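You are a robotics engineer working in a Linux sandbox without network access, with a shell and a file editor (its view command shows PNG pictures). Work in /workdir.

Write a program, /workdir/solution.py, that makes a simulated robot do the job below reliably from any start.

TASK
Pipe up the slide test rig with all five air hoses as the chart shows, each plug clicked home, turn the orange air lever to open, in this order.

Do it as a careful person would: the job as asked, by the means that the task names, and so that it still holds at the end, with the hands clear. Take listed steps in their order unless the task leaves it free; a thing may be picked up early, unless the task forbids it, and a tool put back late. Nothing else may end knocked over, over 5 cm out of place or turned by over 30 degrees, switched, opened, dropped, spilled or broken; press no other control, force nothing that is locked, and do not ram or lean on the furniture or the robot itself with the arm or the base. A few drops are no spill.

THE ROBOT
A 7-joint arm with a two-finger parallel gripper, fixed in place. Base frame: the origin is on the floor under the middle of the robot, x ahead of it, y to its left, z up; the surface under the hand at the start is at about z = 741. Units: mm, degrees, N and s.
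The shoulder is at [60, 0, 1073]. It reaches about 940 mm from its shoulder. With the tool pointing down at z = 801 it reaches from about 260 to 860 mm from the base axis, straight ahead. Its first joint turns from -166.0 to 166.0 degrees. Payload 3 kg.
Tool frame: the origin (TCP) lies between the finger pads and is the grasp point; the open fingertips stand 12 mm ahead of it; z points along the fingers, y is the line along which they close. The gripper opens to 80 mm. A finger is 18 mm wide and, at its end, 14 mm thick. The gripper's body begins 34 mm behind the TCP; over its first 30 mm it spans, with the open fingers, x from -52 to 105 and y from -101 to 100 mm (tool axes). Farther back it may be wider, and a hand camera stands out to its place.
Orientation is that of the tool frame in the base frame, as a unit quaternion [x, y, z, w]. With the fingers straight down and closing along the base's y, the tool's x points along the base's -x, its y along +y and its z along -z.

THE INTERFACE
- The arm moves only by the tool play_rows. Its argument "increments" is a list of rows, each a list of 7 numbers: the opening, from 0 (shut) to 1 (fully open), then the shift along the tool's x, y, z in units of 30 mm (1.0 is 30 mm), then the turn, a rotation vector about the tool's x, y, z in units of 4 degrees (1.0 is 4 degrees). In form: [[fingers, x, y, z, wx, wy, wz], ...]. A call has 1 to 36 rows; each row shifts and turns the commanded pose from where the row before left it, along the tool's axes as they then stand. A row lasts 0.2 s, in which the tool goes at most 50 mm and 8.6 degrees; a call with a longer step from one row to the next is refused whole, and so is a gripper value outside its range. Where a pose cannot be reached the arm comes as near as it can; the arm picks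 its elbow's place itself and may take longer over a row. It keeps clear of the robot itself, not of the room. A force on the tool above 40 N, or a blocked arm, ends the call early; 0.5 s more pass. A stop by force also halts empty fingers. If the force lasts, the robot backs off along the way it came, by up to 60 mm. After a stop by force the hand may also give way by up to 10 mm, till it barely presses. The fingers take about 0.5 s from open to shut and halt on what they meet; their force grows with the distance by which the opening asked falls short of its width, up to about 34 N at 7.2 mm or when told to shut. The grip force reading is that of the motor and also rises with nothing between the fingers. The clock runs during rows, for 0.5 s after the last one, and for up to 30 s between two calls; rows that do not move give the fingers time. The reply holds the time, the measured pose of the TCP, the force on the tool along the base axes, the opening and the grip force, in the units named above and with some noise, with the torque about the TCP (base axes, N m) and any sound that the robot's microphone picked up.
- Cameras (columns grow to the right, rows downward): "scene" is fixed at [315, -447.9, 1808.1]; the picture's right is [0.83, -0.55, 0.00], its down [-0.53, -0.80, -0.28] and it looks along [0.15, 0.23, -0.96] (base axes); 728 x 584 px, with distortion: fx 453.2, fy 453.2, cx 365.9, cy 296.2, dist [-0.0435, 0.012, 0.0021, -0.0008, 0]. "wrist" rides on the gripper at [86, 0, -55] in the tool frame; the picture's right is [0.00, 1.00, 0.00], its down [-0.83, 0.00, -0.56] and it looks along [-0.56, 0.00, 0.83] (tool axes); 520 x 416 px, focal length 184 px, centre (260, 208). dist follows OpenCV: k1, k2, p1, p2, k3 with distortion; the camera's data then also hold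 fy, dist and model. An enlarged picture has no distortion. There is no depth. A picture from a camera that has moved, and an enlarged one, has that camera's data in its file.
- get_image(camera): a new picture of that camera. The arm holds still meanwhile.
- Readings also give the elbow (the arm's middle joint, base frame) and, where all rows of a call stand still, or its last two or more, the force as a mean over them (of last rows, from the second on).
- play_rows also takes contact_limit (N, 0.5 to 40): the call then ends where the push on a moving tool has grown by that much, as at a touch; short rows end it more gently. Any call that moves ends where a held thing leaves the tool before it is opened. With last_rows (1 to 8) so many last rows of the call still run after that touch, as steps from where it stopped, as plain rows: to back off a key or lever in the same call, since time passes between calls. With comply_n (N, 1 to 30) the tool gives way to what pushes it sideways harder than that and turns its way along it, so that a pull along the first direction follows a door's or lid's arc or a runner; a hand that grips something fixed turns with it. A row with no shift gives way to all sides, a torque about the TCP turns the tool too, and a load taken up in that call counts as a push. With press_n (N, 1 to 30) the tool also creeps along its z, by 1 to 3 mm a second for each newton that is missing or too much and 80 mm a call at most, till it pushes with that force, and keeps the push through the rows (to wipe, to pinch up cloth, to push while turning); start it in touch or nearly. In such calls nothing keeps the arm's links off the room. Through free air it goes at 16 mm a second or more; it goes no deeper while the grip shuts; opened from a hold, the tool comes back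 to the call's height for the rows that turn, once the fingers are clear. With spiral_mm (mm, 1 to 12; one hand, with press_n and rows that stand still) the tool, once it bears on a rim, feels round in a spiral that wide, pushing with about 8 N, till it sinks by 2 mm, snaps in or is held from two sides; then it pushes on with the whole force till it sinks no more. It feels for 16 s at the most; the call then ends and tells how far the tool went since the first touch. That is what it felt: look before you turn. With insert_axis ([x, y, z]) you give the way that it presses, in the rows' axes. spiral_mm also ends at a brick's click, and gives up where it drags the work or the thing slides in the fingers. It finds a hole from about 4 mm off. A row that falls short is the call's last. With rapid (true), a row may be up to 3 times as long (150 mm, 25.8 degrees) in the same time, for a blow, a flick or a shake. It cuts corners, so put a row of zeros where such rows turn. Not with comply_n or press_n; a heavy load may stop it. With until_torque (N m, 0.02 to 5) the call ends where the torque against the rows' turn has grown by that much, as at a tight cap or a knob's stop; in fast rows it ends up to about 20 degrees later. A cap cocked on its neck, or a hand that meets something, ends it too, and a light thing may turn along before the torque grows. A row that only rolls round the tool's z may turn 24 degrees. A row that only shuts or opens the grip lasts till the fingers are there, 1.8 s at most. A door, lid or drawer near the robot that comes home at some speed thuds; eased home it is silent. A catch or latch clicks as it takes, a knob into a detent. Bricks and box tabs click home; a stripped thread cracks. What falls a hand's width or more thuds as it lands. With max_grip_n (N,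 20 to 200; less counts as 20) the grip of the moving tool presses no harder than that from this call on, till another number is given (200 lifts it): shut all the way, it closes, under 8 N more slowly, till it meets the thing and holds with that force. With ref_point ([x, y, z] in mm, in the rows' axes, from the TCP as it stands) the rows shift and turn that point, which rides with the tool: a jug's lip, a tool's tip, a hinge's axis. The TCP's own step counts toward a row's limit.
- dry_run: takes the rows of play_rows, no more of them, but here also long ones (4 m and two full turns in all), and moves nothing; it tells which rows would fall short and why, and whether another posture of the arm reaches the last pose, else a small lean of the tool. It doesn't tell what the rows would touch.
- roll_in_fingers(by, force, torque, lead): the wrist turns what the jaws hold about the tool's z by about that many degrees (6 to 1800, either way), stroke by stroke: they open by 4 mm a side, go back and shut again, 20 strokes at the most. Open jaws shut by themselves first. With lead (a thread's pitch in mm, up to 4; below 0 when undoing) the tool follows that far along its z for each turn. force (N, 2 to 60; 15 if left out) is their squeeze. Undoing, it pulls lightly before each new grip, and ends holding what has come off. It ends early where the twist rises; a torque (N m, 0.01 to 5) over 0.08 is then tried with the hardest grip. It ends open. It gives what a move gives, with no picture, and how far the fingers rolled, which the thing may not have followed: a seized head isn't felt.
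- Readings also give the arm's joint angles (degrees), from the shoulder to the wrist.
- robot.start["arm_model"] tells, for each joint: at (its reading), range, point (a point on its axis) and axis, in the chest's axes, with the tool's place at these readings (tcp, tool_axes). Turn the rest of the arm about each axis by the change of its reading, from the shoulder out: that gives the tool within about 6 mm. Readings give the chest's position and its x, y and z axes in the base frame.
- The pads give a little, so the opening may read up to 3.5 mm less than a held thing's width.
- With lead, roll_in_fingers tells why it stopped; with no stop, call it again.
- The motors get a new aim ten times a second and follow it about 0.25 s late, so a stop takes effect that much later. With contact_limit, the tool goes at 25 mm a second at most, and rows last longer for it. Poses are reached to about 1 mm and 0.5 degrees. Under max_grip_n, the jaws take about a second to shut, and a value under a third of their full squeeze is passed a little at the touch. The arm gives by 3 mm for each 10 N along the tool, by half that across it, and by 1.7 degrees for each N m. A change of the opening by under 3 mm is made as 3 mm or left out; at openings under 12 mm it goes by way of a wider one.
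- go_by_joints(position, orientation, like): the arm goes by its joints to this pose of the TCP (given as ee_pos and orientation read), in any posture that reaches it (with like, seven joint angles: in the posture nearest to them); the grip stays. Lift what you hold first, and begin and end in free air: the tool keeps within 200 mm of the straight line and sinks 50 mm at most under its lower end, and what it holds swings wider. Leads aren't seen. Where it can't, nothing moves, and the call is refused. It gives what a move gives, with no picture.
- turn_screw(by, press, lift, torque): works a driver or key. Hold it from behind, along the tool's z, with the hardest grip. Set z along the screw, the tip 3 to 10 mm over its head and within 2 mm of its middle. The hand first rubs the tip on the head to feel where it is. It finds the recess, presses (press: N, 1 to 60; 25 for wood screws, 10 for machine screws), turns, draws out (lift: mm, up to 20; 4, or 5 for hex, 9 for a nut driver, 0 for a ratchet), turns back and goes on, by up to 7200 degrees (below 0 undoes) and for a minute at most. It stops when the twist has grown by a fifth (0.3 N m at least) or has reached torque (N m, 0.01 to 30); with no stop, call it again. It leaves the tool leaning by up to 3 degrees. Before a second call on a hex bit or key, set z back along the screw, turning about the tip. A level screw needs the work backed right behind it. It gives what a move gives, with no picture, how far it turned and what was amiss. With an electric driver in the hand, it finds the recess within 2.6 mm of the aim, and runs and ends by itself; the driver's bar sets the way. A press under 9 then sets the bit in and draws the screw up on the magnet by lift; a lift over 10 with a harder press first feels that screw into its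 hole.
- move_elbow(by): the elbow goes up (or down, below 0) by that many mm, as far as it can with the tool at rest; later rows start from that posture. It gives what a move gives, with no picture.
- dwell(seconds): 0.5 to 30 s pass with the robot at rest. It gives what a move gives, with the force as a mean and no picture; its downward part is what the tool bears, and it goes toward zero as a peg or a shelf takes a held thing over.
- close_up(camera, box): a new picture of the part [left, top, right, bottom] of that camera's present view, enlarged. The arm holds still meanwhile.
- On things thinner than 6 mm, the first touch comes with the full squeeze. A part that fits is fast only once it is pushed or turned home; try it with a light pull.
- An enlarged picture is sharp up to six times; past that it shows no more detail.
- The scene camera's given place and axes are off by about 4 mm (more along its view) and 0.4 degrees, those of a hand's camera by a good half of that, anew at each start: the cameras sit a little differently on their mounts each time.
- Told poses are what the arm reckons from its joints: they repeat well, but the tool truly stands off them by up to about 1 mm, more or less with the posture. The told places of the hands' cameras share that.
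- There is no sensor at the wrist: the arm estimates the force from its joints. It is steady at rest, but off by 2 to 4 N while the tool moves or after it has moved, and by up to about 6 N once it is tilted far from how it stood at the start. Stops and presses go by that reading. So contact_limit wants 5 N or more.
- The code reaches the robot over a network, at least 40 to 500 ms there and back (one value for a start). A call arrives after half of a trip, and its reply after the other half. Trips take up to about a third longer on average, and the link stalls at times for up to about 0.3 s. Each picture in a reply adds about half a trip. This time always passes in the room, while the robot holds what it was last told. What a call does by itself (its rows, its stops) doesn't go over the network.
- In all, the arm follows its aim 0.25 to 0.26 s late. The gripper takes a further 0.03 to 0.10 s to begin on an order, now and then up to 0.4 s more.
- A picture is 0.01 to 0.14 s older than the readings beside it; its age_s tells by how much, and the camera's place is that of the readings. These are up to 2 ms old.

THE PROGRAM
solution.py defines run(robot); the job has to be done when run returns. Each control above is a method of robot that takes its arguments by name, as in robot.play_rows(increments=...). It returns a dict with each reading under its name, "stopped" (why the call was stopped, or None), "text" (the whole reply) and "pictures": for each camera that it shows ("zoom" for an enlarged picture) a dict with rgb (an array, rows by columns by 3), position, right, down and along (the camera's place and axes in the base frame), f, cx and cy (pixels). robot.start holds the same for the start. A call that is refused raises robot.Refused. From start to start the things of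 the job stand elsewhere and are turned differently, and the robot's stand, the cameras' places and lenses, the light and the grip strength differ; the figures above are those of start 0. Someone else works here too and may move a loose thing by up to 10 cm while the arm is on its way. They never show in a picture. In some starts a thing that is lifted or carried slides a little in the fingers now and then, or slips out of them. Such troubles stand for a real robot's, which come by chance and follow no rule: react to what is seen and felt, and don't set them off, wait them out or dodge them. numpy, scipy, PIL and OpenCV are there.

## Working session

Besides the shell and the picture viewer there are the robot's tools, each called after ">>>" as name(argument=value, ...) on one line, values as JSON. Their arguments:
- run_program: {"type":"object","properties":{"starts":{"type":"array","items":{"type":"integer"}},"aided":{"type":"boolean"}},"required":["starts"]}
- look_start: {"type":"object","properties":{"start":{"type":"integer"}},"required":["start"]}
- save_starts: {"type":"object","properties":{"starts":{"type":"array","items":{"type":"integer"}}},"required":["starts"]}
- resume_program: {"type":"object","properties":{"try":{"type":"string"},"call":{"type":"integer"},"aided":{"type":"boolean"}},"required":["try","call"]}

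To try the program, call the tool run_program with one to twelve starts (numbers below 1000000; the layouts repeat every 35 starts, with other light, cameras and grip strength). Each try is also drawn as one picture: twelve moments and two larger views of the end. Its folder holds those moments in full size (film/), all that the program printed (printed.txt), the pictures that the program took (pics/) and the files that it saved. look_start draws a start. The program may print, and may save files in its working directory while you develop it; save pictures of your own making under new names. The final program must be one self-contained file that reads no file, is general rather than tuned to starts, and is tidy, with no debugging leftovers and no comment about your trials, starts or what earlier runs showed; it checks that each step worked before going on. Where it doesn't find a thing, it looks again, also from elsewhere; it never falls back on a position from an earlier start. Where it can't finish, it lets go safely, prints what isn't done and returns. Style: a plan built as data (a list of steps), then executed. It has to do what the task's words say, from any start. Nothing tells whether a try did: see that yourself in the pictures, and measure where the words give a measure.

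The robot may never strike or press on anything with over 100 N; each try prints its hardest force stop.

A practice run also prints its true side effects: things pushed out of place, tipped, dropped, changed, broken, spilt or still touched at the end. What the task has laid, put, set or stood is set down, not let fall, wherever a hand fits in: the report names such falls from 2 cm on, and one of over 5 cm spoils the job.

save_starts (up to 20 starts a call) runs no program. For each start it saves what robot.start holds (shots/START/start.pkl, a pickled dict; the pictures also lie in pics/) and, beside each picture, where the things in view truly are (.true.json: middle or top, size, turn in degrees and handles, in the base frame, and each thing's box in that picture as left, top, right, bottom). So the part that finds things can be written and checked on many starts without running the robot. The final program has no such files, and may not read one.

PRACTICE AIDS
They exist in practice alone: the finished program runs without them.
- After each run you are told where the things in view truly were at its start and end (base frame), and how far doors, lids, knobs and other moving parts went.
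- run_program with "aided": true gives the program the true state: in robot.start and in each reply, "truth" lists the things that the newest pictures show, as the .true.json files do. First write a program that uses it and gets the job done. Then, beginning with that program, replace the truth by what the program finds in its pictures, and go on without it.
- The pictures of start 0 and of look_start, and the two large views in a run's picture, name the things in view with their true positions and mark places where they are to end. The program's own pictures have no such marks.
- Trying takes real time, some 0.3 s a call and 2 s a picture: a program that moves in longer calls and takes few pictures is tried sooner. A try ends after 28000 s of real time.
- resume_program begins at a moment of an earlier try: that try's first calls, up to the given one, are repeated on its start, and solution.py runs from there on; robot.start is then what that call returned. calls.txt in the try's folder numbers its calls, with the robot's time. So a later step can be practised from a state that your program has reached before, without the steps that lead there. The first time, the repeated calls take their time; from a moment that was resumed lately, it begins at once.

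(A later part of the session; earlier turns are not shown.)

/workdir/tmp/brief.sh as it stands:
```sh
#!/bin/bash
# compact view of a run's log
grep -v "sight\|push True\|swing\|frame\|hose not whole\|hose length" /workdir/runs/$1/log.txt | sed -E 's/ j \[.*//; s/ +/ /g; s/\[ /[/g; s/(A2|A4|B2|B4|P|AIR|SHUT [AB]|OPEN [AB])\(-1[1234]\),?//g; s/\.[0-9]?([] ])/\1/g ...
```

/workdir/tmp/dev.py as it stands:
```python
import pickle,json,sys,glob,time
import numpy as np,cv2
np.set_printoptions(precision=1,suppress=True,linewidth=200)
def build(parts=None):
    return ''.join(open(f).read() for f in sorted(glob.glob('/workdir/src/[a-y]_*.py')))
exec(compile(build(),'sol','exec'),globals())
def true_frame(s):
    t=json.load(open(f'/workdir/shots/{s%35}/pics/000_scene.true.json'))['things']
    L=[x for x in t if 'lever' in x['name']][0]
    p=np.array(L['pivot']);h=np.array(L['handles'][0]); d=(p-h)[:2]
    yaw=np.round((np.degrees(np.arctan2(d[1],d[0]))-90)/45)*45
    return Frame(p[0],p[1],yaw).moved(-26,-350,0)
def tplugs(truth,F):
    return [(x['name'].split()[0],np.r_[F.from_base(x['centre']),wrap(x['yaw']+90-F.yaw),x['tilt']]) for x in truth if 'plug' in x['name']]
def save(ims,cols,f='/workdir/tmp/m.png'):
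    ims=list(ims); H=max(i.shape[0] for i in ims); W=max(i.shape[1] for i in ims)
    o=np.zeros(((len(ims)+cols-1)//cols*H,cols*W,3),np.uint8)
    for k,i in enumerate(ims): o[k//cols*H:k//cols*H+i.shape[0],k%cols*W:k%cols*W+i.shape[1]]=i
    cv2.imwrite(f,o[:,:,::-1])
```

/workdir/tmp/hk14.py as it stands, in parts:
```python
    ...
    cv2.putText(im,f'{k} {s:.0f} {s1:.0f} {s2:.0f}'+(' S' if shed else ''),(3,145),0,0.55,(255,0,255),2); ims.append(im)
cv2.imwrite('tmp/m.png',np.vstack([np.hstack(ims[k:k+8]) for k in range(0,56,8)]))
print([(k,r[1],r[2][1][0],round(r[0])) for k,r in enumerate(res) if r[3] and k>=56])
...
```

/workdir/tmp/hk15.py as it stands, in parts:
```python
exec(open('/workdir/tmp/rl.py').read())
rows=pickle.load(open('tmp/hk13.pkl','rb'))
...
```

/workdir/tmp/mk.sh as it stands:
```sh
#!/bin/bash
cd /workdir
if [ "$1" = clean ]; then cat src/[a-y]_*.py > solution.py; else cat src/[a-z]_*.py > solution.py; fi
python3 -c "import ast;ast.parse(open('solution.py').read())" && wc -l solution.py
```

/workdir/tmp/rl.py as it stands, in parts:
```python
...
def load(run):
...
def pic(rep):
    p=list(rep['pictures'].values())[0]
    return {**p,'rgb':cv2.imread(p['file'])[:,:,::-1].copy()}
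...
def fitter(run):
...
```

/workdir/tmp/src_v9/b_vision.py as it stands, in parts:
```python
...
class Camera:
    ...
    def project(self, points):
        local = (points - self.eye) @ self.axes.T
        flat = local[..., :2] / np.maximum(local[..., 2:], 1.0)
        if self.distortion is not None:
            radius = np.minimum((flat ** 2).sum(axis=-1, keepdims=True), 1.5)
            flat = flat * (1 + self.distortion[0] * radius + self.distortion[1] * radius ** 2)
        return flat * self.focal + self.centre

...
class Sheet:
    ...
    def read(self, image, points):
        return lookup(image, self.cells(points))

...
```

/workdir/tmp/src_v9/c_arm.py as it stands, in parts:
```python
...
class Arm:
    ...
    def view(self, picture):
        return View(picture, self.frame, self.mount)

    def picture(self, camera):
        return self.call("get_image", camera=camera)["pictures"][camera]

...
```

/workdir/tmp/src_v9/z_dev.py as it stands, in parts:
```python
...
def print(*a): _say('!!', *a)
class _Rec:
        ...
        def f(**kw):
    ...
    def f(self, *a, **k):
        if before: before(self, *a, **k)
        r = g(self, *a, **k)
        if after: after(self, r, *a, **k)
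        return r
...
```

>>> run_program(starts=[141,147,157,158,159,164,166,167,169,170,171,174], aided=true)

```text
start 141: the program ran to its end; ended at 506 s after 333 calls; force stops 0; side effects: none; picture: runs/046_start141/film.png
truly, at the start (base frame, mm): red air hose middle [369.0, -241.0, 744.0]; red hose plug middle [351.0, -418.0, 748.0], turned -179.0 degrees; red hose plug middle [395.0, -416.0, 748.0], turned -179.0 degrees; yellow air hose middle [396.0, -42.0, 744.0]; yellow hose plug middle [432.0, -171.0, 748.0], turned -170.0 degrees; yellow hose plug middle [448.0, -169.0, 748.0], turned -162.0 degrees; blue air hose middle [488.0, 151.0, 744.0]; blue hose plug middle [501.0, 48.0, 748.0], turned -161.0 degrees; blue hose plug middle [542.0, 62.0, 748.0], turned -161.0 degrees; yellow air hose middle [468.0, -459.0, 744.0]; yellow hose plug middle [413.0, -333.0, 748.0], turned 13.0 degrees; yellow hose plug middle [454.0, -323.0, 748.0], turned 10.0 degrees; blue air hose middle [522.0, -488.0, 747.0]; blue hose plug middle [534.0, -387.0, 748.0], turned -17.0 degrees; blue hose plug middle [577.0, -399.0, 746.0], turned -23.0 degrees; orange air lever middle [636.0, 54.0, 836.0], turned to 0.0 degrees (shut 0.0, open 90.0)
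truly, at the end (base frame, mm): red air hose middle [464.0, -99.0, 757.0]; red hose plug middle [597.0, -260.0, 782.0], turned -90.0 degrees; red hose plug middle [597.0, 90.0, 782.0], turned -90.0 degrees; yellow air hose middle [476.0, -105.0, 756.0]; yellow hose plug middle [597.0, -225.0, 782.0], turned -89.0 degrees; yellow hose plug middle [597.0, -10.0, 782.0], turned -90.0 degrees; blue air hose middle [511.0, -111.0, 768.0]; blue hose plug middle [597.0, -190.0, 782.0], turned -89.0 degrees; blue hose plug middle [597.0, -90.0, 782.0], turned -90.0 degrees; yellow air hose middle [505.0, -396.0, 756.0]; yellow hose plug middle [597.0, -295.0, 782.0], turned -90.0 degrees; yellow hose plug middle [597.0, -510.0, 782.0], turned -90.0 degrees; blue air hose middle [522.0, -420.0, 771.0]; blue hose plug middle [597.0, -330.0, 782.0], turned -89.0 degrees; blue hose plug middle [597.0, -430.0, 782.0], turned -91.0 degrees; orange air lever middle [600.0, 90.0, 836.0], turned to 90.0 degrees (shut 0.0, open 90.0)
truly, parts that move: orange air lever turns from 0 (shut) to 90 (open) degrees: 0 at the start, 0 to 90 on the way, 90 at the end
PAIRS OK [506s c333] !! done | surveys 20 tugs 5 setbacks 3 pops 0 lay 0 hang 0 stray 0

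start 147: the program ran to its end; ended at 423 s after 302 calls; force stops 0; side effects: none; picture: runs/046_start147/film.png
truly, at the start (base frame, mm): red air hose middle [277.0, 298.0, 744.0]; red hose plug middle [419.0, 191.0, 748.0], turned -119.0 degrees; red hose plug middle [440.0, 229.0, 748.0], turned -120.0 degrees; yellow air hose middle [253.0, 513.0, 744.0]; yellow hose plug middle [312.0, 389.0, 748.0], turned -145.0 degrees; yellow hose plug middle [348.0, 413.0, 748.0], turned -145.0 degrees; blue air hose middle [237.0, 592.0, 746.0]; blue hose plug middle [323.0, 529.0, 748.0], turned -123.0 degrees; blue hose plug middle [334.0, 570.0, 748.0], turned -112.0 degrees; yellow air hose middle [582.0, 206.0, 744.0]; yellow hose plug middle [467.0, 283.0, 748.0], turned 47.0 degrees; yellow hose plug middle [497.0, 315.0, 748.0], turned 47.0 degrees; blue air hose middle [664.0, 257.0, 744.0]; blue hose plug middle [564.0, 278.0, 748.0], turned 66.0 degrees; blue hose plug middle [581.0, 319.0, 748.0], turned 66.0 degrees; orange air lever middle [377.0, 664.0, 836.0], turned to 0.0 degrees (shut 0.0, open 90.0)
truly, at the end (base frame, mm): red air hose middle [345.0, 426.0, 754.0]; red hose plug middle [570.0, 415.0, 782.0], turned -45.0 degrees; red hose plug middle [323.0, 662.0, 782.0], turned -45.0 degrees; yellow air hose middle [373.0, 445.0, 756.0]; yellow hose plug middle [546.0, 440.0, 782.0], turned -45.0 degrees; yellow hose plug middle [394.0, 592.0, 782.0], turned -45.0 degrees; blue air hose middle [407.0, 450.0, 766.0]; blue hose plug middle [521.0, 464.0, 782.0], turned -45.0 degrees; blue hose plug middle [450.0, 535.0, 783.0], turned -44.0 degrees; yellow air hose middle [606.0, 244.0, 757.0]; yellow hose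 plug middle [595.0, 390.0, 782.0], turned -45.0 degrees; yellow hose plug middle [747.0, 238.0, 782.0], turned -45.0 degrees; blue air hose middle [623.0, 282.0, 771.0]; blue hose plug middle [691.0, 295.0, 782.0], turned 136.0 degrees; blue hose plug middle [620.0, 365.0, 783.0], turned -39.0 degrees; orange air lever middle [325.0, 664.0, 836.0], turned to 90.0 degrees (shut 0.0, open 90.0)
truly, parts that move: orange air lever turns from 0 (shut) to 90 (open) degrees: 0 at the start, 0 to 90 on the way, 90 at the end
PAIRS OK [423s c302] !! done | surveys 17 tugs 4 setbacks 0 pops 0 lay 1 hang 0 stray 0

start 157: the program ran to its end; ended at 574 s after 373 calls; force stops 0; side effects: none; picture: runs/046_start157/film.png
truly, at the start (base frame, mm): red air hose middle [422.0, 284.0, 744.0]; red hose plug middle [505.0, 139.0, 748.0], turned -162.0 degrees; red hose plug middle [547.0, 153.0, 748.0], turned -162.0 degrees; yellow air hose middle [324.0, 545.0, 744.0]; yellow hose plug middle [443.0, 474.0, 748.0], turned -112.0 degrees; yellow hose plug middle [459.0, 515.0, 748.0], turned -112.0 degrees; blue air hose middle [281.0, 622.0, 745.0]; blue hose plug middle [372.0, 572.0, 748.0], turned -106.0 degrees; blue hose plug middle [384.0, 614.0, 748.0], turned -106.0 degrees; yellow air hose middle [628.0, 244.0, 744.0]; yellow hose plug middle [503.0, 303.0, 748.0], turned 56.0 degrees; yellow hose plug middle [528.0, 339.0, 748.0], turned 56.0 degrees; blue air hose middle [678.0, 310.0, 744.0]; blue hose plug middle [591.0, 365.0, 748.0], turned 46.0 degrees; blue hose plug middle [621.0, 396.0, 746.0], turned 46.0 degrees; orange air lever middle [412.0, 700.0, 836.0], turned to 0.0 degrees (shut 0.0, open 90.0)
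truly, at the end (base frame, mm): red air hose middle [388.0, 463.0, 754.0]; red hose plug middle [606.0, 450.0, 783.0], turned -45.0 degrees; red hose plug middle [358.0, 698.0, 782.0], turned -45.0 degrees; yellow air hose middle [412.0, 485.0, 754.0]; yellow hose plug middle [581.0, 475.0, 782.0], turned -45.0 degrees; yellow hose plug middle [429.0, 627.0, 782.0], turned -45.0 degrees; blue air hose middle [508.0, 472.0, 781.0]; blue hose plug middle [485.0, 570.0, 783.0], turned 134.0 degrees; blue hose plug middle [556.0, 500.0, 783.0], turned 134.0 degrees; yellow air hose middle [662.0, 282.0, 759.0]; yellow hose plug middle [630.0, 425.0, 782.0], turned -46.0 degrees; yellow hose plug middle [782.0, 274.0, 782.0], turned -45.0 degrees; blue air hose middle [657.0, 286.0, 761.0]; blue hose plug middle [655.0, 401.0, 782.0], turned -45.0 degrees; blue hose plug middle [726.0, 330.0, 782.0], turned -44.0 degrees; orange air lever middle [360.0, 700.0, 836.0], turned to 90.0 degrees (shut 0.0, open 90.0)
truly, parts that move: orange air lever turns from 0 (shut) to 90 (open) degrees: 0 at the start, 0 to 90 on the way, 90 at the end
PAIRS OK [574s c373] !! done | surveys 23 tugs 8 setbacks 5 pops 0 lay 3 hang 0 stray 0

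start 158: the program ran to its end; ended at 432 s after 315 calls; force stops 0; side effects: none; picture: runs/046_start158/film.png
truly, at the start (base frame, mm): red air hose middle [305.0, 312.0, 746.0]; red hose plug middle [435.0, 222.0, 748.0], turned -141.0 degrees; red hose plug middle [469.0, 250.0, 748.0], turned -141.0 degrees; yellow air hose middle [325.0, 433.0, 744.0]; yellow hose plug middle [371.0, 303.0, 748.0], turned -151.0 degrees; yellow hose plug middle [410.0, 324.0, 748.0], turned -151.0 degrees; blue air hose middle [223.0, 530.0, 745.0]; blue hose plug middle [307.0, 473.0, 749.0], turned -109.0 degrees; blue hose plug middle [331.0, 523.0, 748.0], turned -106.0 degrees; yellow air hose middle [558.0, 153.0, 744.0]; yellow hose plug middle [511.0, 282.0, 748.0], turned 11.0 degrees; yellow hose plug middle [554.0, 291.0, 748.0], turned 11.0 degrees; blue air hose middle [736.0, 118.0, 744.0]; blue hose plug middle [642.0, 144.0, 748.0], turned 73.0 degrees; blue hose plug middle [655.0, 186.0, 748.0], turned 73.0 degrees; orange air lever middle [377.0, 594.0, 836.0], turned to 0.0 degrees (shut 0.0, open 90.0)
truly, at the end (base frame, mm): red air hose middle [354.0, 390.0, 767.0]; red hose plug middle [570.0, 344.0, 783.0], turned -45.0 degrees; red hose plug middle [323.0, 592.0, 782.0], turned -45.0 degrees; yellow air hose middle [398.0, 415.0, 757.0]; yellow hose plug middle [545.0, 369.0, 782.0], turned -45.0 degrees; yellow hose plug middle [394.0, 521.0, 783.0], turned -44.0 degrees; blue air hose middle [421.0, 358.0, 760.0]; blue hose plug middle [521.0, 393.0, 783.0], turned -45.0 degrees; blue hose plug middle [450.0, 464.0, 782.0], turned -44.0 degrees; yellow air hose middle [587.0, 170.0, 758.0]; yellow hose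 plug middle [595.0, 319.0, 782.0], turned -45.0 degrees; yellow hose plug middle [747.0, 167.0, 782.0], turned -45.0 degrees; blue air hose middle [628.0, 193.0, 770.0]; blue hose plug middle [691.0, 224.0, 783.0], turned 133.0 degrees; blue hose plug middle [620.0, 295.0, 782.0], turned -41.0 degrees; orange air lever middle [325.0, 594.0, 836.0], turned to 90.0 degrees (shut 0.0, open 90.0)
truly, parts that move: orange air lever turns from 0 (shut) to 90 (open) degrees: 0 at the start, 0 to 90 on the way, 90 at the end
PAIRS OK [432s c315] !! done | surveys 18 tugs 4 setbacks 1 pops 0 lay 0 hang 0 stray 0

start 159: the program ran to its end; ended at 644 s after 454 calls; force stops 0; side effects: none; picture: runs/046_start159/film.png
truly, at the start (base frame, mm): red air hose middle [366.0, -110.0, 747.0]; red hose plug middle [425.0, -201.0, 748.0], turned 178.0 degrees; red hose plug middle [469.0, -202.0, 748.0], turned 178.0 degrees; yellow air hose middle [374.0, 60.0, 744.0]; yellow hose plug middle [391.0, -77.0, 748.0], turned -164.0 degrees; yellow hose plug middle [433.0, -65.0, 748.0], turned -164.0 degrees; blue air hose middle [578.0, 77.0, 744.0]; blue hose plug middle [528.0, -4.0, 748.0], turned 146.0 degrees; blue hose plug middle [565.0, -29.0, 748.0], turned 146.0 degrees; yellow air hose middle [535.0, -398.0, 744.0]; yellow hose plug middle [510.0, -263.0, 748.0], turned 1.0 degrees; yellow hose plug middle [554.0, -262.0, 748.0], turned 1.0 degrees; blue air hose middle [455.0, -439.0, 745.0]; blue hose plug middle [432.0, -338.0, 748.0], turned 0.0 degrees; blue hose plug middle [476.0, -338.0, 748.0], turned 0.0 degrees; orange air lever middle [636.0, 104.0, 836.0], turned to 0.0 degrees (shut 0.0, open 90.0)
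truly, at the end (base frame, mm): red air hose middle [474.0, -54.0, 763.0]; red hose plug middle [597.0, -210.0, 782.0], turned -90.0 degrees; red hose plug middle [597.0, 140.0, 782.0], turned -90.0 degrees; yellow air hose middle [476.0, -54.0, 756.0]; yellow hose plug middle [597.0, -175.0, 782.0], turned -90.0 degrees; yellow hose plug middle [597.0, 40.0, 782.0], turned -90.0 degrees; blue air hose middle [516.0, -93.0, 765.0]; blue hose plug middle [597.0, -40.0, 782.0], turned 95.0 degrees; blue hose plug middle [597.0, -140.0, 782.0], turned -90.0 degrees; yellow air hose middle [491.0, -357.0, 762.0]; yellow hose plug middle [597.0, -460.0, 782.0], turned 91.0 degrees; yellow hose plug middle [597.0, -245.0, 782.0], turned -90.0 degrees; blue air hose middle [504.0, -345.0, 766.0]; blue hose plug middle [597.0, -380.0, 781.0], turned 91.0 degrees; blue hose plug middle [597.0, -280.0, 782.0], turned -90.0 degrees; orange air lever middle [599.0, 140.0, 836.0], turned to 90.0 degrees (shut 0.0, open 90.0)
truly, parts that move: orange air lever turns from 0 (shut) to 90 (open) degrees: 0 at the start, 0 to 90 on the way, 90 at the end
PAIRS OK [644s c454] !! done | surveys 27 tugs 8 setbacks 6 pops 2 lay 2 hang 0 stray 0

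start 164: the program ran to its end; ended at 548 s after 345 calls; force stops 0; side effects: none; picture: runs/046_start164/film.png
truly, at the start (base frame, mm): red air hose middle [443.0, 189.0, 744.0]; red hose plug middle [489.0, 17.0, 748.0], turned -158.0 degrees; red hose plug middle [530.0, 34.0, 748.0], turned -158.0 degrees; yellow air hose middle [423.0, 370.0, 744.0]; yellow hose plug middle [504.0, 258.0, 748.0], turned -135.0 degrees; yellow hose plug middle [535.0, 289.0, 748.0], turned -135.0 degrees; blue air hose middle [390.0, 478.0, 745.0]; blue hose plug middle [412.0, 381.0, 748.0], turned -162.0 degrees; blue hose plug middle [454.0, 394.0, 748.0], turned -162.0 degrees; yellow air hose middle [526.0, 74.0, 744.0]; yellow hose plug middle [449.0, 189.0, 748.0], turned 25.0 degrees; yellow hose plug middle [488.0, 207.0, 748.0], turned 25.0 degrees; blue air hose middle [672.0, 183.0, 744.0]; blue hose plug middle [581.0, 231.0, 748.0], turned 50.0 degrees; blue hose plug middle [610.0, 265.0, 747.0], turned 50.0 degrees; orange air lever middle [412.0, 558.0, 836.0], turned to 0.0 degrees (shut 0.0, open 90.0)
truly, at the end (base frame, mm): red air hose middle [402.0, 329.0, 757.0]; red hose plug middle [606.0, 309.0, 782.0], turned 140.0 degrees; red hose plug middle [358.0, 556.0, 782.0], turned 139.0 degrees; yellow air hose middle [417.0, 392.0, 761.0]; yellow hose plug middle [581.0, 334.0, 782.0], turned -45.0 degrees; yellow hose plug middle [429.0, 486.0, 782.0], turned -45.0 degrees; blue air hose middle [540.0, 343.0, 775.0]; blue hose plug middle [556.0, 358.0, 782.0], turned 138.0 degrees; blue hose plug middle [486.0, 428.0, 782.0], turned -43.0 degrees; yellow air hose middle [635.0, 127.0, 758.0]; yellow hose plug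 middle [631.0, 284.0, 782.0], turned -46.0 degrees; yellow hose plug middle [782.0, 132.0, 782.0], turned -39.0 degrees; blue air hose middle [633.0, 152.0, 766.0]; blue hose plug middle [655.0, 259.0, 782.0], turned -45.0 degrees; blue hose plug middle [726.0, 189.0, 782.0], turned -41.0 degrees; orange air lever middle [360.0, 558.0, 836.0], turned to 90.0 degrees (shut 0.0, open 90.0)
truly, parts that move: orange air lever turns from 0 (shut) to 90 (open) degrees: 0 at the start, 0 to 90 on the way, 90 at the end
PAIRS OK [548s c345] !! done | surveys 21 tugs 5 setbacks 3 pops 0 lay 1 hang 0 stray 0

start 166: the program ran to its end; ended at 493 s after 346 calls; force stops 0; side effects: none; picture: runs/046_start166/film.png
truly, at the start (base frame, mm): red air hose middle [449.0, 122.0, 669.0]; red hose plug middle [573.0, 74.0, 748.0], turned -95.0 degrees; red hose plug middle [581.0, 117.0, 749.0], turned -91.0 degrees; yellow air hose middle [440.0, 521.0, 745.0]; yellow hose plug middle [462.0, 385.0, 748.0], turned -160.0 degrees; yellow hose plug middle [502.0, 399.0, 748.0], turned -162.0 degrees; blue air hose middle [403.0, 543.0, 746.0]; blue hose plug middle [467.0, 459.0, 749.0], turned -135.0 degrees; blue hose plug middle [493.0, 498.0, 749.0], turned -137.0 degrees; yellow air hose middle [657.0, 228.0, 744.0]; yellow hose plug middle [554.0, 319.0, 748.0], turned 39.0 degrees; yellow hose plug middle [588.0, 347.0, 748.0], turned 39.0 degrees; blue air hose middle [802.0, 205.0, 744.0]; blue hose plug middle [707.0, 229.0, 748.0], turned 73.0 degrees; blue hose plug middle [720.0, 271.0, 748.0], turned 73.0 degrees; orange air lever middle [483.0, 629.0, 836.0], turned to 0.0 degrees (shut 0.0, open 90.0)
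truly, at the end (base frame, mm): red air hose middle [446.0, 395.0, 755.0]; red hose plug middle [677.0, 379.0, 782.0], turned -45.0 degrees; red hose plug middle [429.0, 627.0, 782.0], turned -44.0 degrees; yellow air hose middle [479.0, 455.0, 757.0]; yellow hose plug middle [651.0, 405.0, 782.0], turned -47.0 degrees; yellow hose plug middle [500.0, 556.0, 782.0], turned -45.0 degrees; blue air hose middle [519.0, 416.0, 763.0]; blue hose plug middle [556.0, 500.0, 783.0], turned -47.0 degrees; blue hose plug middle [627.0, 429.0, 782.0], turned -43.0 degrees; yellow air hose middle [723.0, 190.0, 768.0]; yellow hose plug middle [701.0, 355.0, 782.0], turned -45.0 degrees; yellow hose plug middle [853.0, 203.0, 783.0], turned -44.0 degrees; blue air hose middle [726.0, 224.0, 772.0]; blue hose plug middle [726.0, 330.0, 782.0], turned -45.0 degrees; blue hose plug middle [797.0, 259.0, 783.0], turned 136.0 degrees; orange air lever middle [431.0, 629.0, 836.0], turned to 90.0 degrees (shut 0.0, open 90.0)
truly, parts that move: orange air lever turns from 0 (shut) to 90 (open) degrees: 0 at the start, 0 to 90 on the way, 90 at the end
PAIRS OK [493s c346] !! done | surveys 20 tugs 6 setbacks 5 pops 0 lay 1 hang 2 stray 0

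start 167: the program ran to its end; ended at 492 s after 302 calls; force stops 0; side effects: none; picture: runs/046_start167/film.png
truly, at the start (base frame, mm): red air hose middle [319.0, 308.0, 744.0]; red hose plug middle [440.0, 178.0, 748.0], turned -130.0 degrees; red hose plug middle [468.0, 212.0, 748.0], turned -130.0 degrees; yellow air hose middle [302.0, 437.0, 744.0]; yellow hose plug middle [399.0, 339.0, 748.0], turned -126.0 degrees; yellow hose plug middle [425.0, 374.0, 748.0], turned -126.0 degrees; blue air hose middle [282.0, 614.0, 745.0]; blue hose plug middle [311.0, 514.0, 748.0], turned -152.0 degrees; blue hose plug middle [350.0, 535.0, 748.0], turned -152.0 degrees; yellow air hose middle [591.0, 223.0, 745.0]; yellow hose plug middle [471.0, 293.0, 748.0], turned 52.0 degrees; yellow hose plug middle [501.0, 325.0, 748.0], turned 53.0 degrees; blue air hose middle [647.0, 228.0, 745.0]; blue hose plug middle [542.0, 251.0, 748.0], turned 64.0 degrees; blue hose plug middle [580.0, 311.0, 748.0], turned 53.0 degrees; orange air lever middle [377.0, 664.0, 836.0], turned to 0.0 degrees (shut 0.0, open 90.0)
truly, at the end (base frame, mm): red air hose middle [352.0, 431.0, 754.0]; red hose plug middle [570.0, 415.0, 782.0], turned -45.0 degrees; red hose plug middle [323.0, 662.0, 782.0], turned -45.0 degrees; yellow air hose middle [380.0, 437.0, 755.0]; yellow hose plug middle [546.0, 440.0, 782.0], turned -45.0 degrees; yellow hose plug middle [394.0, 592.0, 781.0], turned -45.0 degrees; blue air hose middle [416.0, 435.0, 765.0]; blue hose plug middle [450.0, 535.0, 782.0], turned 136.0 degrees; blue hose plug middle [521.0, 464.0, 783.0], turned 137.0 degrees; yellow air hose middle [611.0, 226.0, 768.0]; yellow hose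 plug middle [595.0, 390.0, 782.0], turned -45.0 degrees; yellow hose plug middle [747.0, 238.0, 782.0], turned -45.0 degrees; blue air hose middle [592.0, 281.0, 766.0]; blue hose plug middle [620.0, 365.0, 782.0], turned 134.0 degrees; blue hose plug middle [691.0, 295.0, 782.0], turned 136.0 degrees; orange air lever middle [325.0, 664.0, 836.0], turned to 90.0 degrees (shut 0.0, open 90.0)
truly, parts that move: orange air lever turns from 0 (shut) to 90 (open) degrees: 0 at the start, 0 to 90 on the way, 90 at the end
PAIRS OK [492s c302] !! done | surveys 17 tugs 4 setbacks 0 pops 0 lay 1 hang 0 stray 0

start 169: the program ran to its end; ended at 453 s after 266 calls; force stops 0; side effects: none; picture: runs/046_start169/film.png
truly, at the start (base frame, mm): red air hose middle [350.0, 322.0, 744.0]; red hose plug middle [462.0, 184.0, 748.0], turned -133.0 degrees; red hose plug middle [493.0, 217.0, 748.0], turned -133.0 degrees; yellow air hose middle [337.0, 505.0, 744.0]; yellow hose plug middle [431.0, 408.0, 748.0], turned -134.0 degrees; yellow hose plug middle [461.0, 440.0, 748.0], turned -134.0 degrees; blue air hose middle [336.0, 636.0, 745.0]; blue hose plug middle [365.0, 537.0, 748.0], turned -151.0 degrees; blue hose plug middle [403.0, 558.0, 748.0], turned -151.0 degrees; yellow air hose middle [570.0, 206.0, 744.0]; yellow hose plug middle [507.0, 328.0, 748.0], turned 18.0 degrees; yellow hose plug middle [549.0, 342.0, 748.0], turned 18.0 degrees; blue air hose middle [741.0, 189.0, 745.0]; blue hose plug middle [677.0, 270.0, 748.0], turned 26.0 degrees; blue hose plug middle [716.0, 290.0, 748.0], turned 26.0 degrees; orange air lever middle [447.0, 664.0, 836.0], turned to 0.0 degrees (shut 0.0, open 90.0)
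truly, at the end (base frame, mm): red air hose middle [421.0, 427.0, 754.0]; red hose plug middle [641.0, 415.0, 782.0], turned -45.0 degrees; red hose plug middle [394.0, 662.0, 782.0], turned -45.0 degrees; yellow air hose middle [453.0, 432.0, 756.0]; yellow hose plug middle [616.0, 440.0, 782.0], turned -45.0 degrees; yellow hose plug middle [464.0, 592.0, 782.0], turned -45.0 degrees; blue air hose middle [496.0, 441.0, 771.0]; blue hose plug middle [592.0, 464.0, 782.0], turned -46.0 degrees; blue hose plug middle [521.0, 535.0, 783.0], turned -48.0 degrees; yellow air hose middle [656.0, 233.0, 758.0]; yellow hose plug middle [666.0, 390.0, 783.0], turned -45.0 degrees; yellow hose plug middle [818.0, 238.0, 782.0], turned -45.0 degrees; blue air hose middle [676.0, 254.0, 758.0]; blue hose plug middle [691.0, 365.0, 782.0], turned -44.0 degrees; blue hose plug middle [761.0, 294.0, 782.0], turned -44.0 degrees; orange air lever middle [396.0, 664.0, 836.0], turned to 90.0 degrees (shut 0.0, open 90.0)
truly, parts that move: orange air lever turns from 0 (shut) to 90 (open) degrees: 0 at the start, 0 to 90 on the way, 90 at the end
PAIRS OK [453s c266] !! done | surveys 15 tugs 1 setbacks 0 pops 0 lay 2 hang 0 stray 0

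start 170: the program ran to its end; ended at 616 s after 410 calls; force stops 0; side effects: none; picture: runs/046_start170/film.png
truly, at the start (base frame, mm): red air hose middle [385.0, 108.0, 743.0]; red hose plug middle [511.0, -17.0, 747.0], turned -127.0 degrees; red hose plug middle [539.0, 19.0, 748.0], turned -127.0 degrees; yellow air hose middle [325.0, 432.0, 745.0]; yellow hose plug middle [372.0, 304.0, 748.0], turned -152.0 degrees; yellow hose plug middle [410.0, 323.0, 748.0], turned -153.0 degrees; blue air hose middle [312.0, 511.0, 745.0]; blue hose plug middle [365.0, 423.0, 749.0], turned -134.0 degrees; blue hose plug middle [398.0, 453.0, 748.0], turned -136.0 degrees; yellow air hose middle [613.0, 168.0, 744.0]; yellow hose plug middle [548.0, 258.0, 748.0], turned 65.0 degrees; yellow hose plug middle [567.0, 298.0, 748.0], turned 65.0 degrees; blue air hose middle [755.0, 99.0, 744.0]; blue hose plug middle [654.0, 117.0, 748.0], turned 68.0 degrees; blue hose plug middle [670.0, 158.0, 748.0], turned 68.0 degrees; orange air lever middle [412.0, 558.0, 836.0], turned to 0.0 degrees (shut 0.0, open 90.0)
truly, at the end (base frame, mm): red air hose middle [418.0, 347.0, 760.0]; red hose plug middle [606.0, 309.0, 783.0], turned 125.0 degrees; red hose plug middle [358.0, 556.0, 782.0], turned -45.0 degrees; yellow air hose middle [409.0, 373.0, 759.0]; yellow hose plug middle [581.0, 334.0, 782.0], turned -46.0 degrees; yellow hose plug middle [429.0, 486.0, 782.0], turned -46.0 degrees; blue air hose middle [436.0, 377.0, 765.0]; blue hose plug middle [556.0, 358.0, 783.0], turned -47.0 degrees; blue hose plug middle [485.0, 429.0, 782.0], turned -46.0 degrees; yellow air hose middle [640.0, 125.0, 780.0]; yellow hose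 plug middle [630.0, 284.0, 783.0], turned -47.0 degrees; yellow hose plug middle [783.0, 132.0, 782.0], turned 136.0 degrees; blue air hose middle [659.0, 145.0, 768.0]; blue hose plug middle [655.0, 259.0, 782.0], turned -45.0 degrees; blue hose plug middle [726.0, 189.0, 782.0], turned -45.0 degrees; orange air lever middle [360.0, 558.0, 836.0], turned to 90.0 degrees (shut 0.0, open 90.0)
truly, parts that move: orange air lever turns from 0 (shut) to 90 (open) degrees: 0 at the start, 0 to 90 on the way, 90 at the end
PAIRS OK [616s c410] !! done | surveys 23 tugs 3 setbacks 3 pops 0 lay 3 hang 0 stray 0

start 171: the program ran to its end; ended at 436 s after 308 calls; force stops 0; side effects: none; picture: runs/046_start171/film.png
truly, at the start (base frame, mm): red air hose middle [392.0, 322.0, 744.0]; red hose plug middle [506.0, 185.0, 748.0], turned -133.0 degrees; red hose plug middle [536.0, 217.0, 748.0], turned -133.0 degrees; yellow air hose middle [400.0, 521.0, 744.0]; yellow hose plug middle [392.0, 384.0, 748.0], turned -174.0 degrees; yellow hose plug middle [436.0, 388.0, 748.0], turned -174.0 degrees; blue air hose middle [502.0, 457.0, 745.0]; blue hose plug middle [521.0, 355.0, 748.0], turned -158.0 degrees; blue hose plug middle [562.0, 372.0, 748.0], turned -158.0 degrees; yellow air hose middle [685.0, 181.0, 745.0]; yellow hose plug middle [626.0, 306.0, 748.0], turned 22.0 degrees; yellow hose plug middle [668.0, 317.0, 748.0], turned 16.0 degrees; blue air hose middle [691.0, 102.0, 745.0]; blue hose plug middle [603.0, 162.0, 748.0], turned 44.0 degrees; blue hose plug middle [625.0, 169.0, 749.0], turned 63.0 degrees; orange air lever middle [483.0, 629.0, 836.0], turned to 0.0 degrees (shut 0.0, open 90.0)
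truly, at the end (base frame, mm): red air hose middle [448.0, 405.0, 755.0]; red hose plug middle [676.0, 379.0, 783.0], turned -45.0 degrees; red hose plug middle [429.0, 627.0, 782.0], turned -45.0 degrees; yellow air hose middle [482.0, 400.0, 759.0]; yellow hose plug middle [652.0, 404.0, 783.0], turned -46.0 degrees; yellow hose plug middle [499.0, 555.0, 782.0], turned -44.0 degrees; blue air hose middle [518.0, 403.0, 767.0]; blue hose plug middle [627.0, 429.0, 782.0], turned -45.0 degrees; blue hose plug middle [556.0, 500.0, 782.0], turned -49.0 degrees; yellow air hose middle [718.0, 205.0, 757.0]; yellow hose plug middle [701.0, 355.0, 783.0], turned -45.0 degrees; yellow hose plug middle [853.0, 203.0, 782.0], turned -44.0 degrees; blue air hose middle [713.0, 235.0, 767.0]; blue hose plug middle [726.0, 330.0, 782.0], turned -45.0 degrees; blue hose plug middle [797.0, 259.0, 783.0], turned -50.0 degrees; orange air lever middle [431.0, 629.0, 836.0], turned to 90.0 degrees (shut 0.0, open 90.0)
truly, parts that move: orange air lever turns from 0 (shut) to 90 (open) degrees: 0 at the start, 0 to 90 on the way, 90 at the end
PAIRS OK [436s c308] !! done | surveys 17 tugs 2 setbacks 1 pops 1 lay 1 hang 1 stray 0

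start 174: the program ran to its end; ended at 672 s after 368 calls; force stops 0; side effects: none; picture: runs/046_start174/film.png
truly, at the start (base frame, mm): red air hose middle [402.0, 185.0, 744.0]; red hose plug middle [534.0, 65.0, 748.0], turned -125.0 degrees; red hose plug middle [559.0, 101.0, 748.0], turned -125.0 degrees; yellow air hose middle [452.0, 324.0, 744.0]; yellow hose plug middle [559.0, 236.0, 748.0], turned -120.0 degrees; yellow hose plug middle [581.0, 274.0, 748.0], turned -120.0 degrees; blue air hose middle [415.0, 467.0, 745.0]; blue hose plug middle [490.0, 395.0, 748.0], turned -122.0 degrees; blue hose plug middle [513.0, 433.0, 747.0], turned -123.0 degrees; yellow air hose middle [687.0, 112.0, 744.0]; yellow hose plug middle [632.0, 200.0, 748.0], turned 69.0 degrees; yellow hose plug middle [648.0, 241.0, 748.0], turned 69.0 degrees; blue air hose middle [790.0, 106.0, 744.0]; blue hose plug middle [690.0, 131.0, 749.0], turned 64.0 degrees; blue hose plug middle [709.0, 170.0, 748.0], turned 64.0 degrees; orange air lever middle [483.0, 558.0, 836.0], turned to 0.0 degrees (shut 0.0, open 90.0)
truly, at the end (base frame, mm): red air hose middle [441.0, 336.0, 754.0]; red hose plug middle [676.0, 309.0, 783.0], turned -46.0 degrees; red hose plug middle [429.0, 556.0, 782.0], turned -45.0 degrees; yellow air hose middle [496.0, 336.0, 757.0]; yellow hose plug middle [652.0, 333.0, 783.0], turned -45.0 degrees; yellow hose plug middle [500.0, 486.0, 782.0], turned -45.0 degrees; blue air hose middle [513.0, 344.0, 768.0]; blue hose plug middle [627.0, 358.0, 783.0], turned -44.0 degrees; blue hose plug middle [556.0, 429.0, 782.0], turned -45.0 degrees; yellow air hose middle [698.0, 162.0, 760.0]; yellow hose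 plug middle [853.0, 132.0, 782.0], turned -45.0 degrees; yellow hose plug middle [701.0, 284.0, 782.0], turned -45.0 degrees; blue air hose middle [705.0, 208.0, 769.0]; blue hose plug middle [726.0, 259.0, 783.0], turned 134.0 degrees; blue hose plug middle [797.0, 189.0, 782.0], turned -45.0 degrees; orange air lever middle [431.0, 558.0, 836.0], turned to 90.0 degrees (shut 0.0, open 90.0)
truly, parts that move: orange air lever turns from 0 (shut) to 90 (open) degrees: 0 at the start, 0 to 90 on the way, 90 at the end
PAIRS OK [672s c368] !! done | surveys 21 tugs 7 setbacks 2 pops 0 lay 0 hang 1 stray 0
```

```bash
cd /workdir; ls; ls shots | wc -l; ls tmp | tr '\n' ' ' | cut -c1-1500; python3 -c "
import json
d=json.load(open('shots/3/pics/000_scene.true.json'))
print(str(d)[:1500])"
```

```text
pics
runs
shots
solution.py
src
start0
tmp
35
a.py adv.py adv0.py brief.sh ch.py collect.py d1.py dec.py dev.py e.py e1.py geo.py hang.py hk.pkl hk.py hk10.pkl hk10.py hk11.pkl hk11.py hk12.pkl hk12.py hk13.pkl hk13.py hk14.py hk15.py hk2.py hk3.py hk4.py hk5.py hk9.py kin.py lay.py lay2.py lib0.py lib1.py m.png m1.png m2.png mk.sh mont.py pc.py res.py rl.py sed.py sh.py sheet.py sheet0.png sheet1.png sheet2.png sheet3.png sheet4.png sheet5.png sn1.py sn2.py sn3.py sn4.py src_v2 src_v3 src_v4 src_v5 src_v6 src_v7 src_v8 src_v9 sv.py t1.py t2.py t3.py t4.py t5.py t6.py tr.py w1.txt w2.txt wind.py x19.png x21.png 
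{'time_s': 0.0, 'things': [{'name': 'red air hose', 'centre': [294.0, 281.0, 744.0], 'corners': [[186.0, 366.0, 744.0], [378.0, 171.0, 748.0], [421.0, 180.0, 748.0], [207.0, 392.0, 744.0]], 'top_z': 748.0, 'box': [258, 287, 357, 376]}, {'name': 'red hose plug', 'centre': [383.0, 151.0, 748.0], 'size': [13.0, 13.0, 46.0], 'yaw': -167.0, 'tilt': 90, 'foot_top_z': [742.0, 755.0], 'box': [335, 376, 344, 395]}, {'name': 'red hose plug', 'centre': [426.0, 160.0, 748.0], 'size': [13.0, 13.0, 46.0], 'yaw': -167.0, 'tilt': 90, 'foot_top_z': [742.0, 755.0], 'box': [354, 372, 362, 391]}, {'name': 'yellow air hose', 'centre': [252.0, 409.0, 744.0], 'corners': [[154.0, 438.0, 744.0], [349.0, 342.0, 748.0], [366.0, 383.0, 748.0], [168.0, 466.0, 744.0]], 'top_z': 748.0, 'box': [247, 259, 333, 306]}, {'name': 'yellow hose plug', 'centre': [368.0, 334.0, 748.0], 'size': [13.0, 13.0, 46.0], 'yaw': -114.0, 'tilt': 90, 'foot_top_z': [742.0, 755.0], 'box': [325, 304, 343, 313]}, {'name': 'yellow hose plug', 'centre': [385.0, 374.0, 748.0], 'size': [13.0, 13.0, 46.0], 'yaw': -114.0, 'tilt': 90, 'foot_top_z': [742.0, 755.0], 'box': [333, 289, 350, 297]}, {'name': 'blue air hose', 'centre': [239.0, 594.0, 744.0], 'corners': [[179.0, 627.0, 744.0], [283.0, 523.0, 748.0], [313.0, 555.0, 749.0], [201.0, 652.0, 744.0]], 'top_z': 749.0, 'box': [263, 200, 313, 238]}, {'name': 'blue hose plug', 'centre': [299.0, 509.0, 748.0], 'size': [13.0, 13.0, 46.0], 'yaw': -133.0, 'tilt': 90, 'foot_top_z': [742.0, 755
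```

View /workdir/runs/046_start159/film.png

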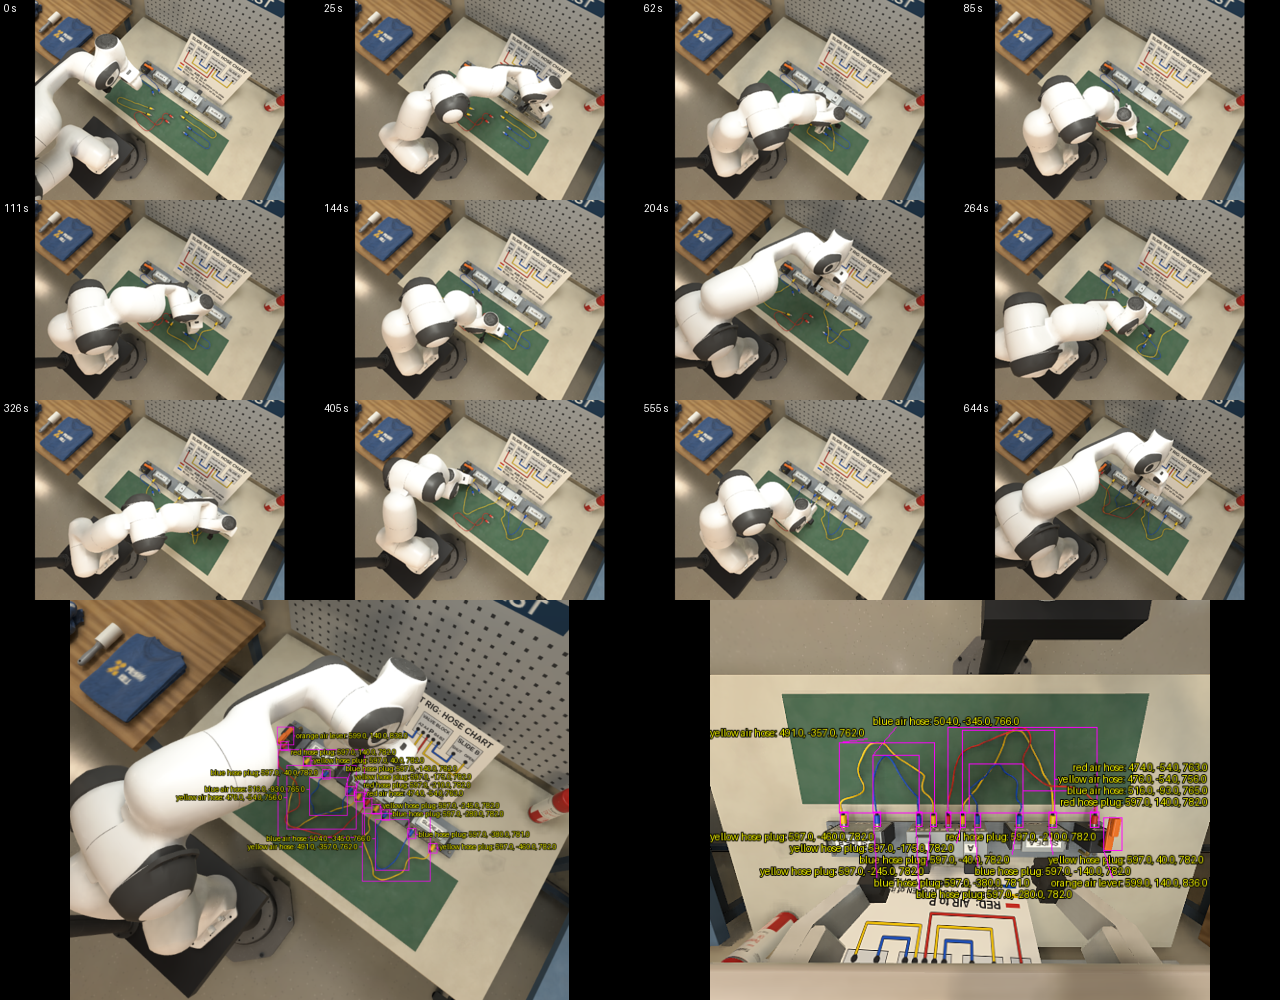

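```bash
cd /workdir; cat tmp/ch.py | head -30; cat > tmp/ch2.py <<'EOF'
exec(open('/workdir/tmp/rl.py').read())
ims={}
for d in sorted(glob.glob('runs/03[1-4]_*')+glob.glob('runs/04[046]_*')+glob.glob('runs/024_*')):
    run=os.path.basename(d); n=int(run.split('start')[1])%35
    if n in ims: continue
    try: f,at,log=fitter(run)
    except Exception as e: continue
    rep=[r for k,kw,r in log if k=='get_image' and kw['camera']=='wrist'][0]
    v=f.arm.view(pic(rep))
    # chart plane, leaning back
    s,u=np.meshgrid(np.linspace(300,-10,150),np.linspace(260,-260,250),indexing='ij')
    P=np.stack([150+0.34*s,u,741+0.94*s],-1)
    p=v.project(P).astype('f4')
    im=cv2.remap(v.picture['rgb'],p,None,cv2.INTER_CUBIC)
    crop=v.picture['rgb'][270:375,130:390][::-1,::-1].copy()
    cv2.putText(crop,str(n),(3,16),0,0.6,(255,0,255),2)
    ims[n]=crop
print(sorted(ims))
L=[ims[k] for k in sorted(ims)]; L+=[L[0]*0]*(-len(L)%6)
cv2.imwrite('tmp/m.png',np.vstack([np.hstack(L[k:k+6]) for k in range(0,len(L),6)])[:,:,::-1])
EOF
python3 tmp/ch2.py
```

```text
exec(open('/workdir/tmp/dev.py').read())
ims=[]
for s in range(35):
    st=pickle.load(open(f'/workdir/shots/{s}/start.pkl','rb')); F=true_frame(s)
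    v=View(st['pictures']['scene'],F)
    t=np.linspace(1,0,150)[:,None]; u=np.linspace(190,-170,260)[None,:]
    P=np.stack([200+0*u+90*t, u+0*t, TABLE_Z+0*u+250*t],-1)
    im=cv2.remap(st['pictures']['scene']['rgb'],v.project(P).astype('f4'),None,cv2.INTER_CUBIC)
    cv2.putText(im,str(s),(2,14),0,0.5,(255,0,255),2); ims.append(im)
save(ims,7)
[0, 1, 4, 7, 8, 9, 10, 11, 12, 13, 15, 16, 17, 18, 19, 20, 21, 23, 24, 26, 27, 28, 29, 30, 31, 32, 33, 34]
```

View /workdir/tmp/m.png

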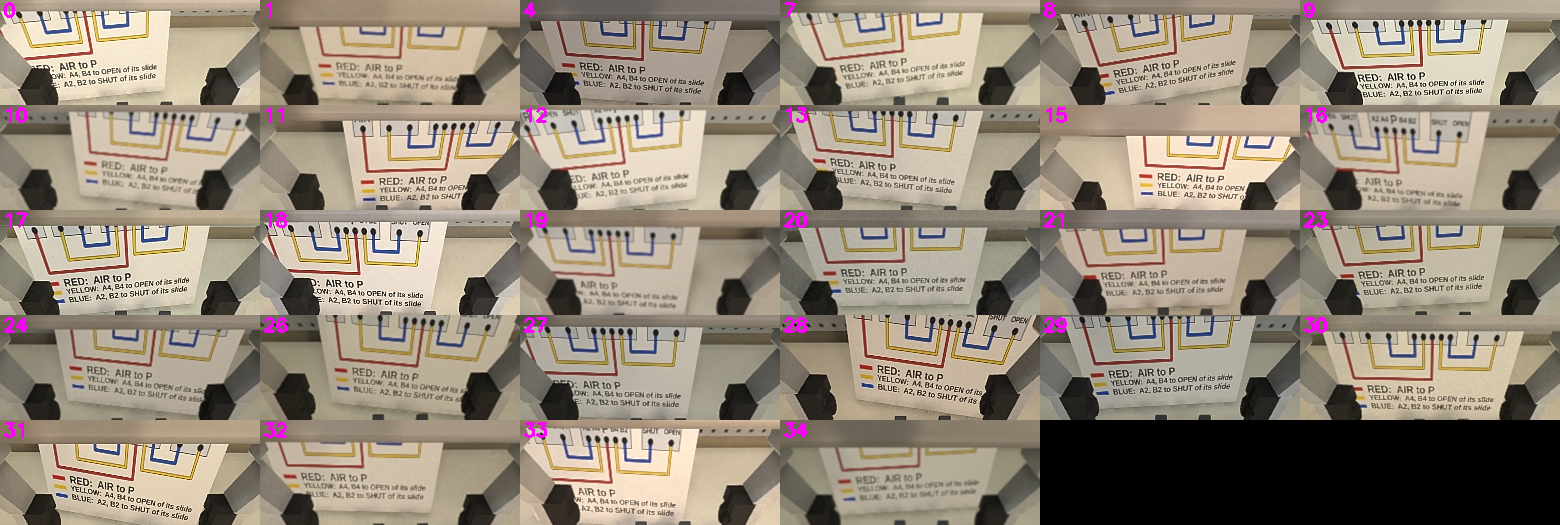

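```bash
cd /workdir; grep -h '!!' runs/046_*/log.txt runs/044_*/log.txt | grep -v 'All five' | sed -E 's/^\[[^]]*\] !! (connect [a-z]+ [A-Z0-9]+ [A-Z0-9 ]+: )?//; s/(yellow|blue|red)/X/' | sort | uniq -c | sort -rn; tmp/brief.sh 046_start159 120 | grep -n -B7 -A3 "pop" | head -60
```

```text
     16 there is no room for the jaws
     11 A hose hangs on a finger; laying it off.
      6 the X plug is not where it was expected
      4 the jaws are not cleanly on the X hose
      4 the hand cannot get there
      4 no sight
      3 a finger came down on something
      2 the arm did not arrive (stopped in row 5: the held thing left the tool; the commanded pose is now the measuX one)
      2 the arm did not arrive (None)
      1 the jaws are not cleanly on the X plug
      1 the arm did not arrive (stopped in row 17: the held thing left the tool; the commanded pose is now the measuX one)
      1 the X hose offers no hold
36-[214s c156] took cost 5 lag 0 [-218 132 756 -22 5 ] open 52 dz 0 w 11.3
37-[228s c168] survey 9 b:(-177 -129 91),(-80 207 -124),(-44 182 -125),(-133 -129 88) y: r:(-140 9 -91),(-184 10 -91)
38-[228s c168] TUG blue [array([-132.8, -129.5, 88 ])]
39-[236s c172] strand [-0 0] h 1
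40-[240s c175] play_rows  10:  changed by as much as was ask [] F [-0.6, 0.1, 1]
41-[242s c177] took cost 0 lag 0 [-134 -169 754 89 0 ] open 17 dz -0 w 2.7
42-[242s c177] set down [-284 -169 760 2 0 ]
43:[247s c178] play_rows None ['heard: pop'] F [-2.1, -0.7, 1]
44-[258s c188] still home? OPEN B 1 False
45-[260s c190] still home? B4 1 False
46-[260s c190] survey 10 b:(-242 -167 -1),(-80 207 -125),(-189 -130 83),(-44 182 -124) y:OPEN B(-16)?,(-168 -160 1) r:(-140
47-[260s c190] PLUG blue SHUT B [-189 -129 83] cost 0 [-190 -136 757 83 12 ] lag 0 wind 83
48-[270s c196] took cost 0 lag 0 [-190 -136 757 81 12 ] open 21 dz -0 w 11.7
49-[286s c208] survey 11 b:(-243 -169 5),(-80 207 -125),(-44 182 -126) y:OPEN B(-16)?,(-114 -176 61) r:(-140 9 -91),(-184 1
50-[286s c208] PLUG blue B2 [-243 -168 5] cost 0 [-249 -169 756 5 9 ] lag 0 wind 5
51-[295s c214] took cost 0 lag 0 [-249 -168 756 4 9 ] open 21 dz 0 w 11.7
52-[309s c226] survey 12 b:(-80 207 -125),(-44 182 -126) y:OPEN B(-17)?,(-111 -175 33) r:(-140 9 -90),(-184 10 -91)
53-[309s c226] DRAW OUT OPEN B
54:[319s c230] play_rows None ['heard: pop'] F [-0.7, -1.5, 2]
55-[333s c242] survey 13 b:(-80 206 -124),(-44 182 -125) y:(-107 -177 37) r:(-184 10 -92),(-140 9 -92)
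56-[333s c242] TUG yellow [array([-106.9, -176.7, 36])]
57-[339s c246] strand [-0 -0] h 1
```

```bash
cd /workdir; tmp/mk.sh clean; python3 - <<'EOF'
import ast,re,collections
src=open('solution.py').read(); t=ast.parse(src)
words=collections.Counter(re.findall(r'[A-Za-z_]\w*',src))
for n in ast.walk(t):
    if isinstance(n,(ast.FunctionDef,ast.ClassDef)) and words[n.name]<2: print('unused def',n.name)
    if isinstance(n,ast.FunctionDef):
        loads={m.id for m in ast.walk(n) if isinstance(m,ast.Name) and isinstance(m.ctx,ast.Load)}
        for a in n.args.args:
            if a.arg not in loads and a.arg!='self': print('unused arg',n.name,a.arg)
        for m in ast.walk(n):
            if isinstance(m,ast.Name) and isinstance(m.ctx,ast.Store) and m.id not in loads and m.id!='_': print('unused var',n.name,m.id)
for n in t.body:
    if isinstance(n,ast.Assign):
        for m in ast.walk(n):
            if isinstance(m,ast.Name) and isinstance(m.ctx,ast.Store) and words[m.id]<2: print('unused const',m.id)
print(max(map(len,src.splitlines())), re.findall(r'open\(|pickle|truth|\n\n\n\n',src))
EOF
grep -n "^# ---" -B3 -A2 solution.py | head -50; tail -5 solution.py
```

```text
1687 solution.py
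120 []
46-    """A step did not turn out as planned."""
47-
48-
49:# ---------------------------------------------------------------- geometry
50-
51-def unit(heading):
--
124-        return Frame(x, y, self.yaw + yaw, height)
125-
126-
127:# ------------------------------------------------------------------ vision
128-
129-def ramp(values, low, high):
--
636-        return image
637-
638-
639:# --------------------------------------------------------------------- arm
640-
641-class Joints:
--
819-        return self.view({**left, "rgb": np.hstack([left["rgb"], right["rgb"]])})
820-
821-
822:# ---------------------------------------------------------------- planning
823-
824-HAND = np.vstack([lattice([-18, 18], np.linspace(-101, 101, 21), [-34]),
--
1127-    winding = wrist_yaw(last.pose[3]) + bend - needed
1128-    all_seen = hose.whole and abs(hose.arcs[-1] - HOSE_LENGTH[hose.colour]) < 35
1129-    return [(last, port, winding if all_seen and abs(winding) < 240 else wrist_yaw(last.pose[3]))]
1130:# --------------------------------------------------------------------- job
1131-
1132-SURVEY_POSE = np.array([-91.0, 30.0, TABLE_Z + 366.0, 0.0, -22.0])
    for index, step in enumerate(PLAN):
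        if not fitter.perform(*step):
            print("Not done:", "; ".join(" ".join(step) for step in PLAN[index:]))
            return
    print("All five hoses are plugged in and the air lever is open.")
```

```bash
cd /workdir; printf '\n\n' >> src/d_plan.py; tmp/mk.sh; grep -n "^# -.* job" -B3 solution.py
```

```text
1802 solution.py
1129-    return [(last, port, winding if all_seen and abs(winding) < 240 else wrist_yaw(last.pose[3]))]
1130-
1131-
1132:# --------------------------------------------------------------------- job
```

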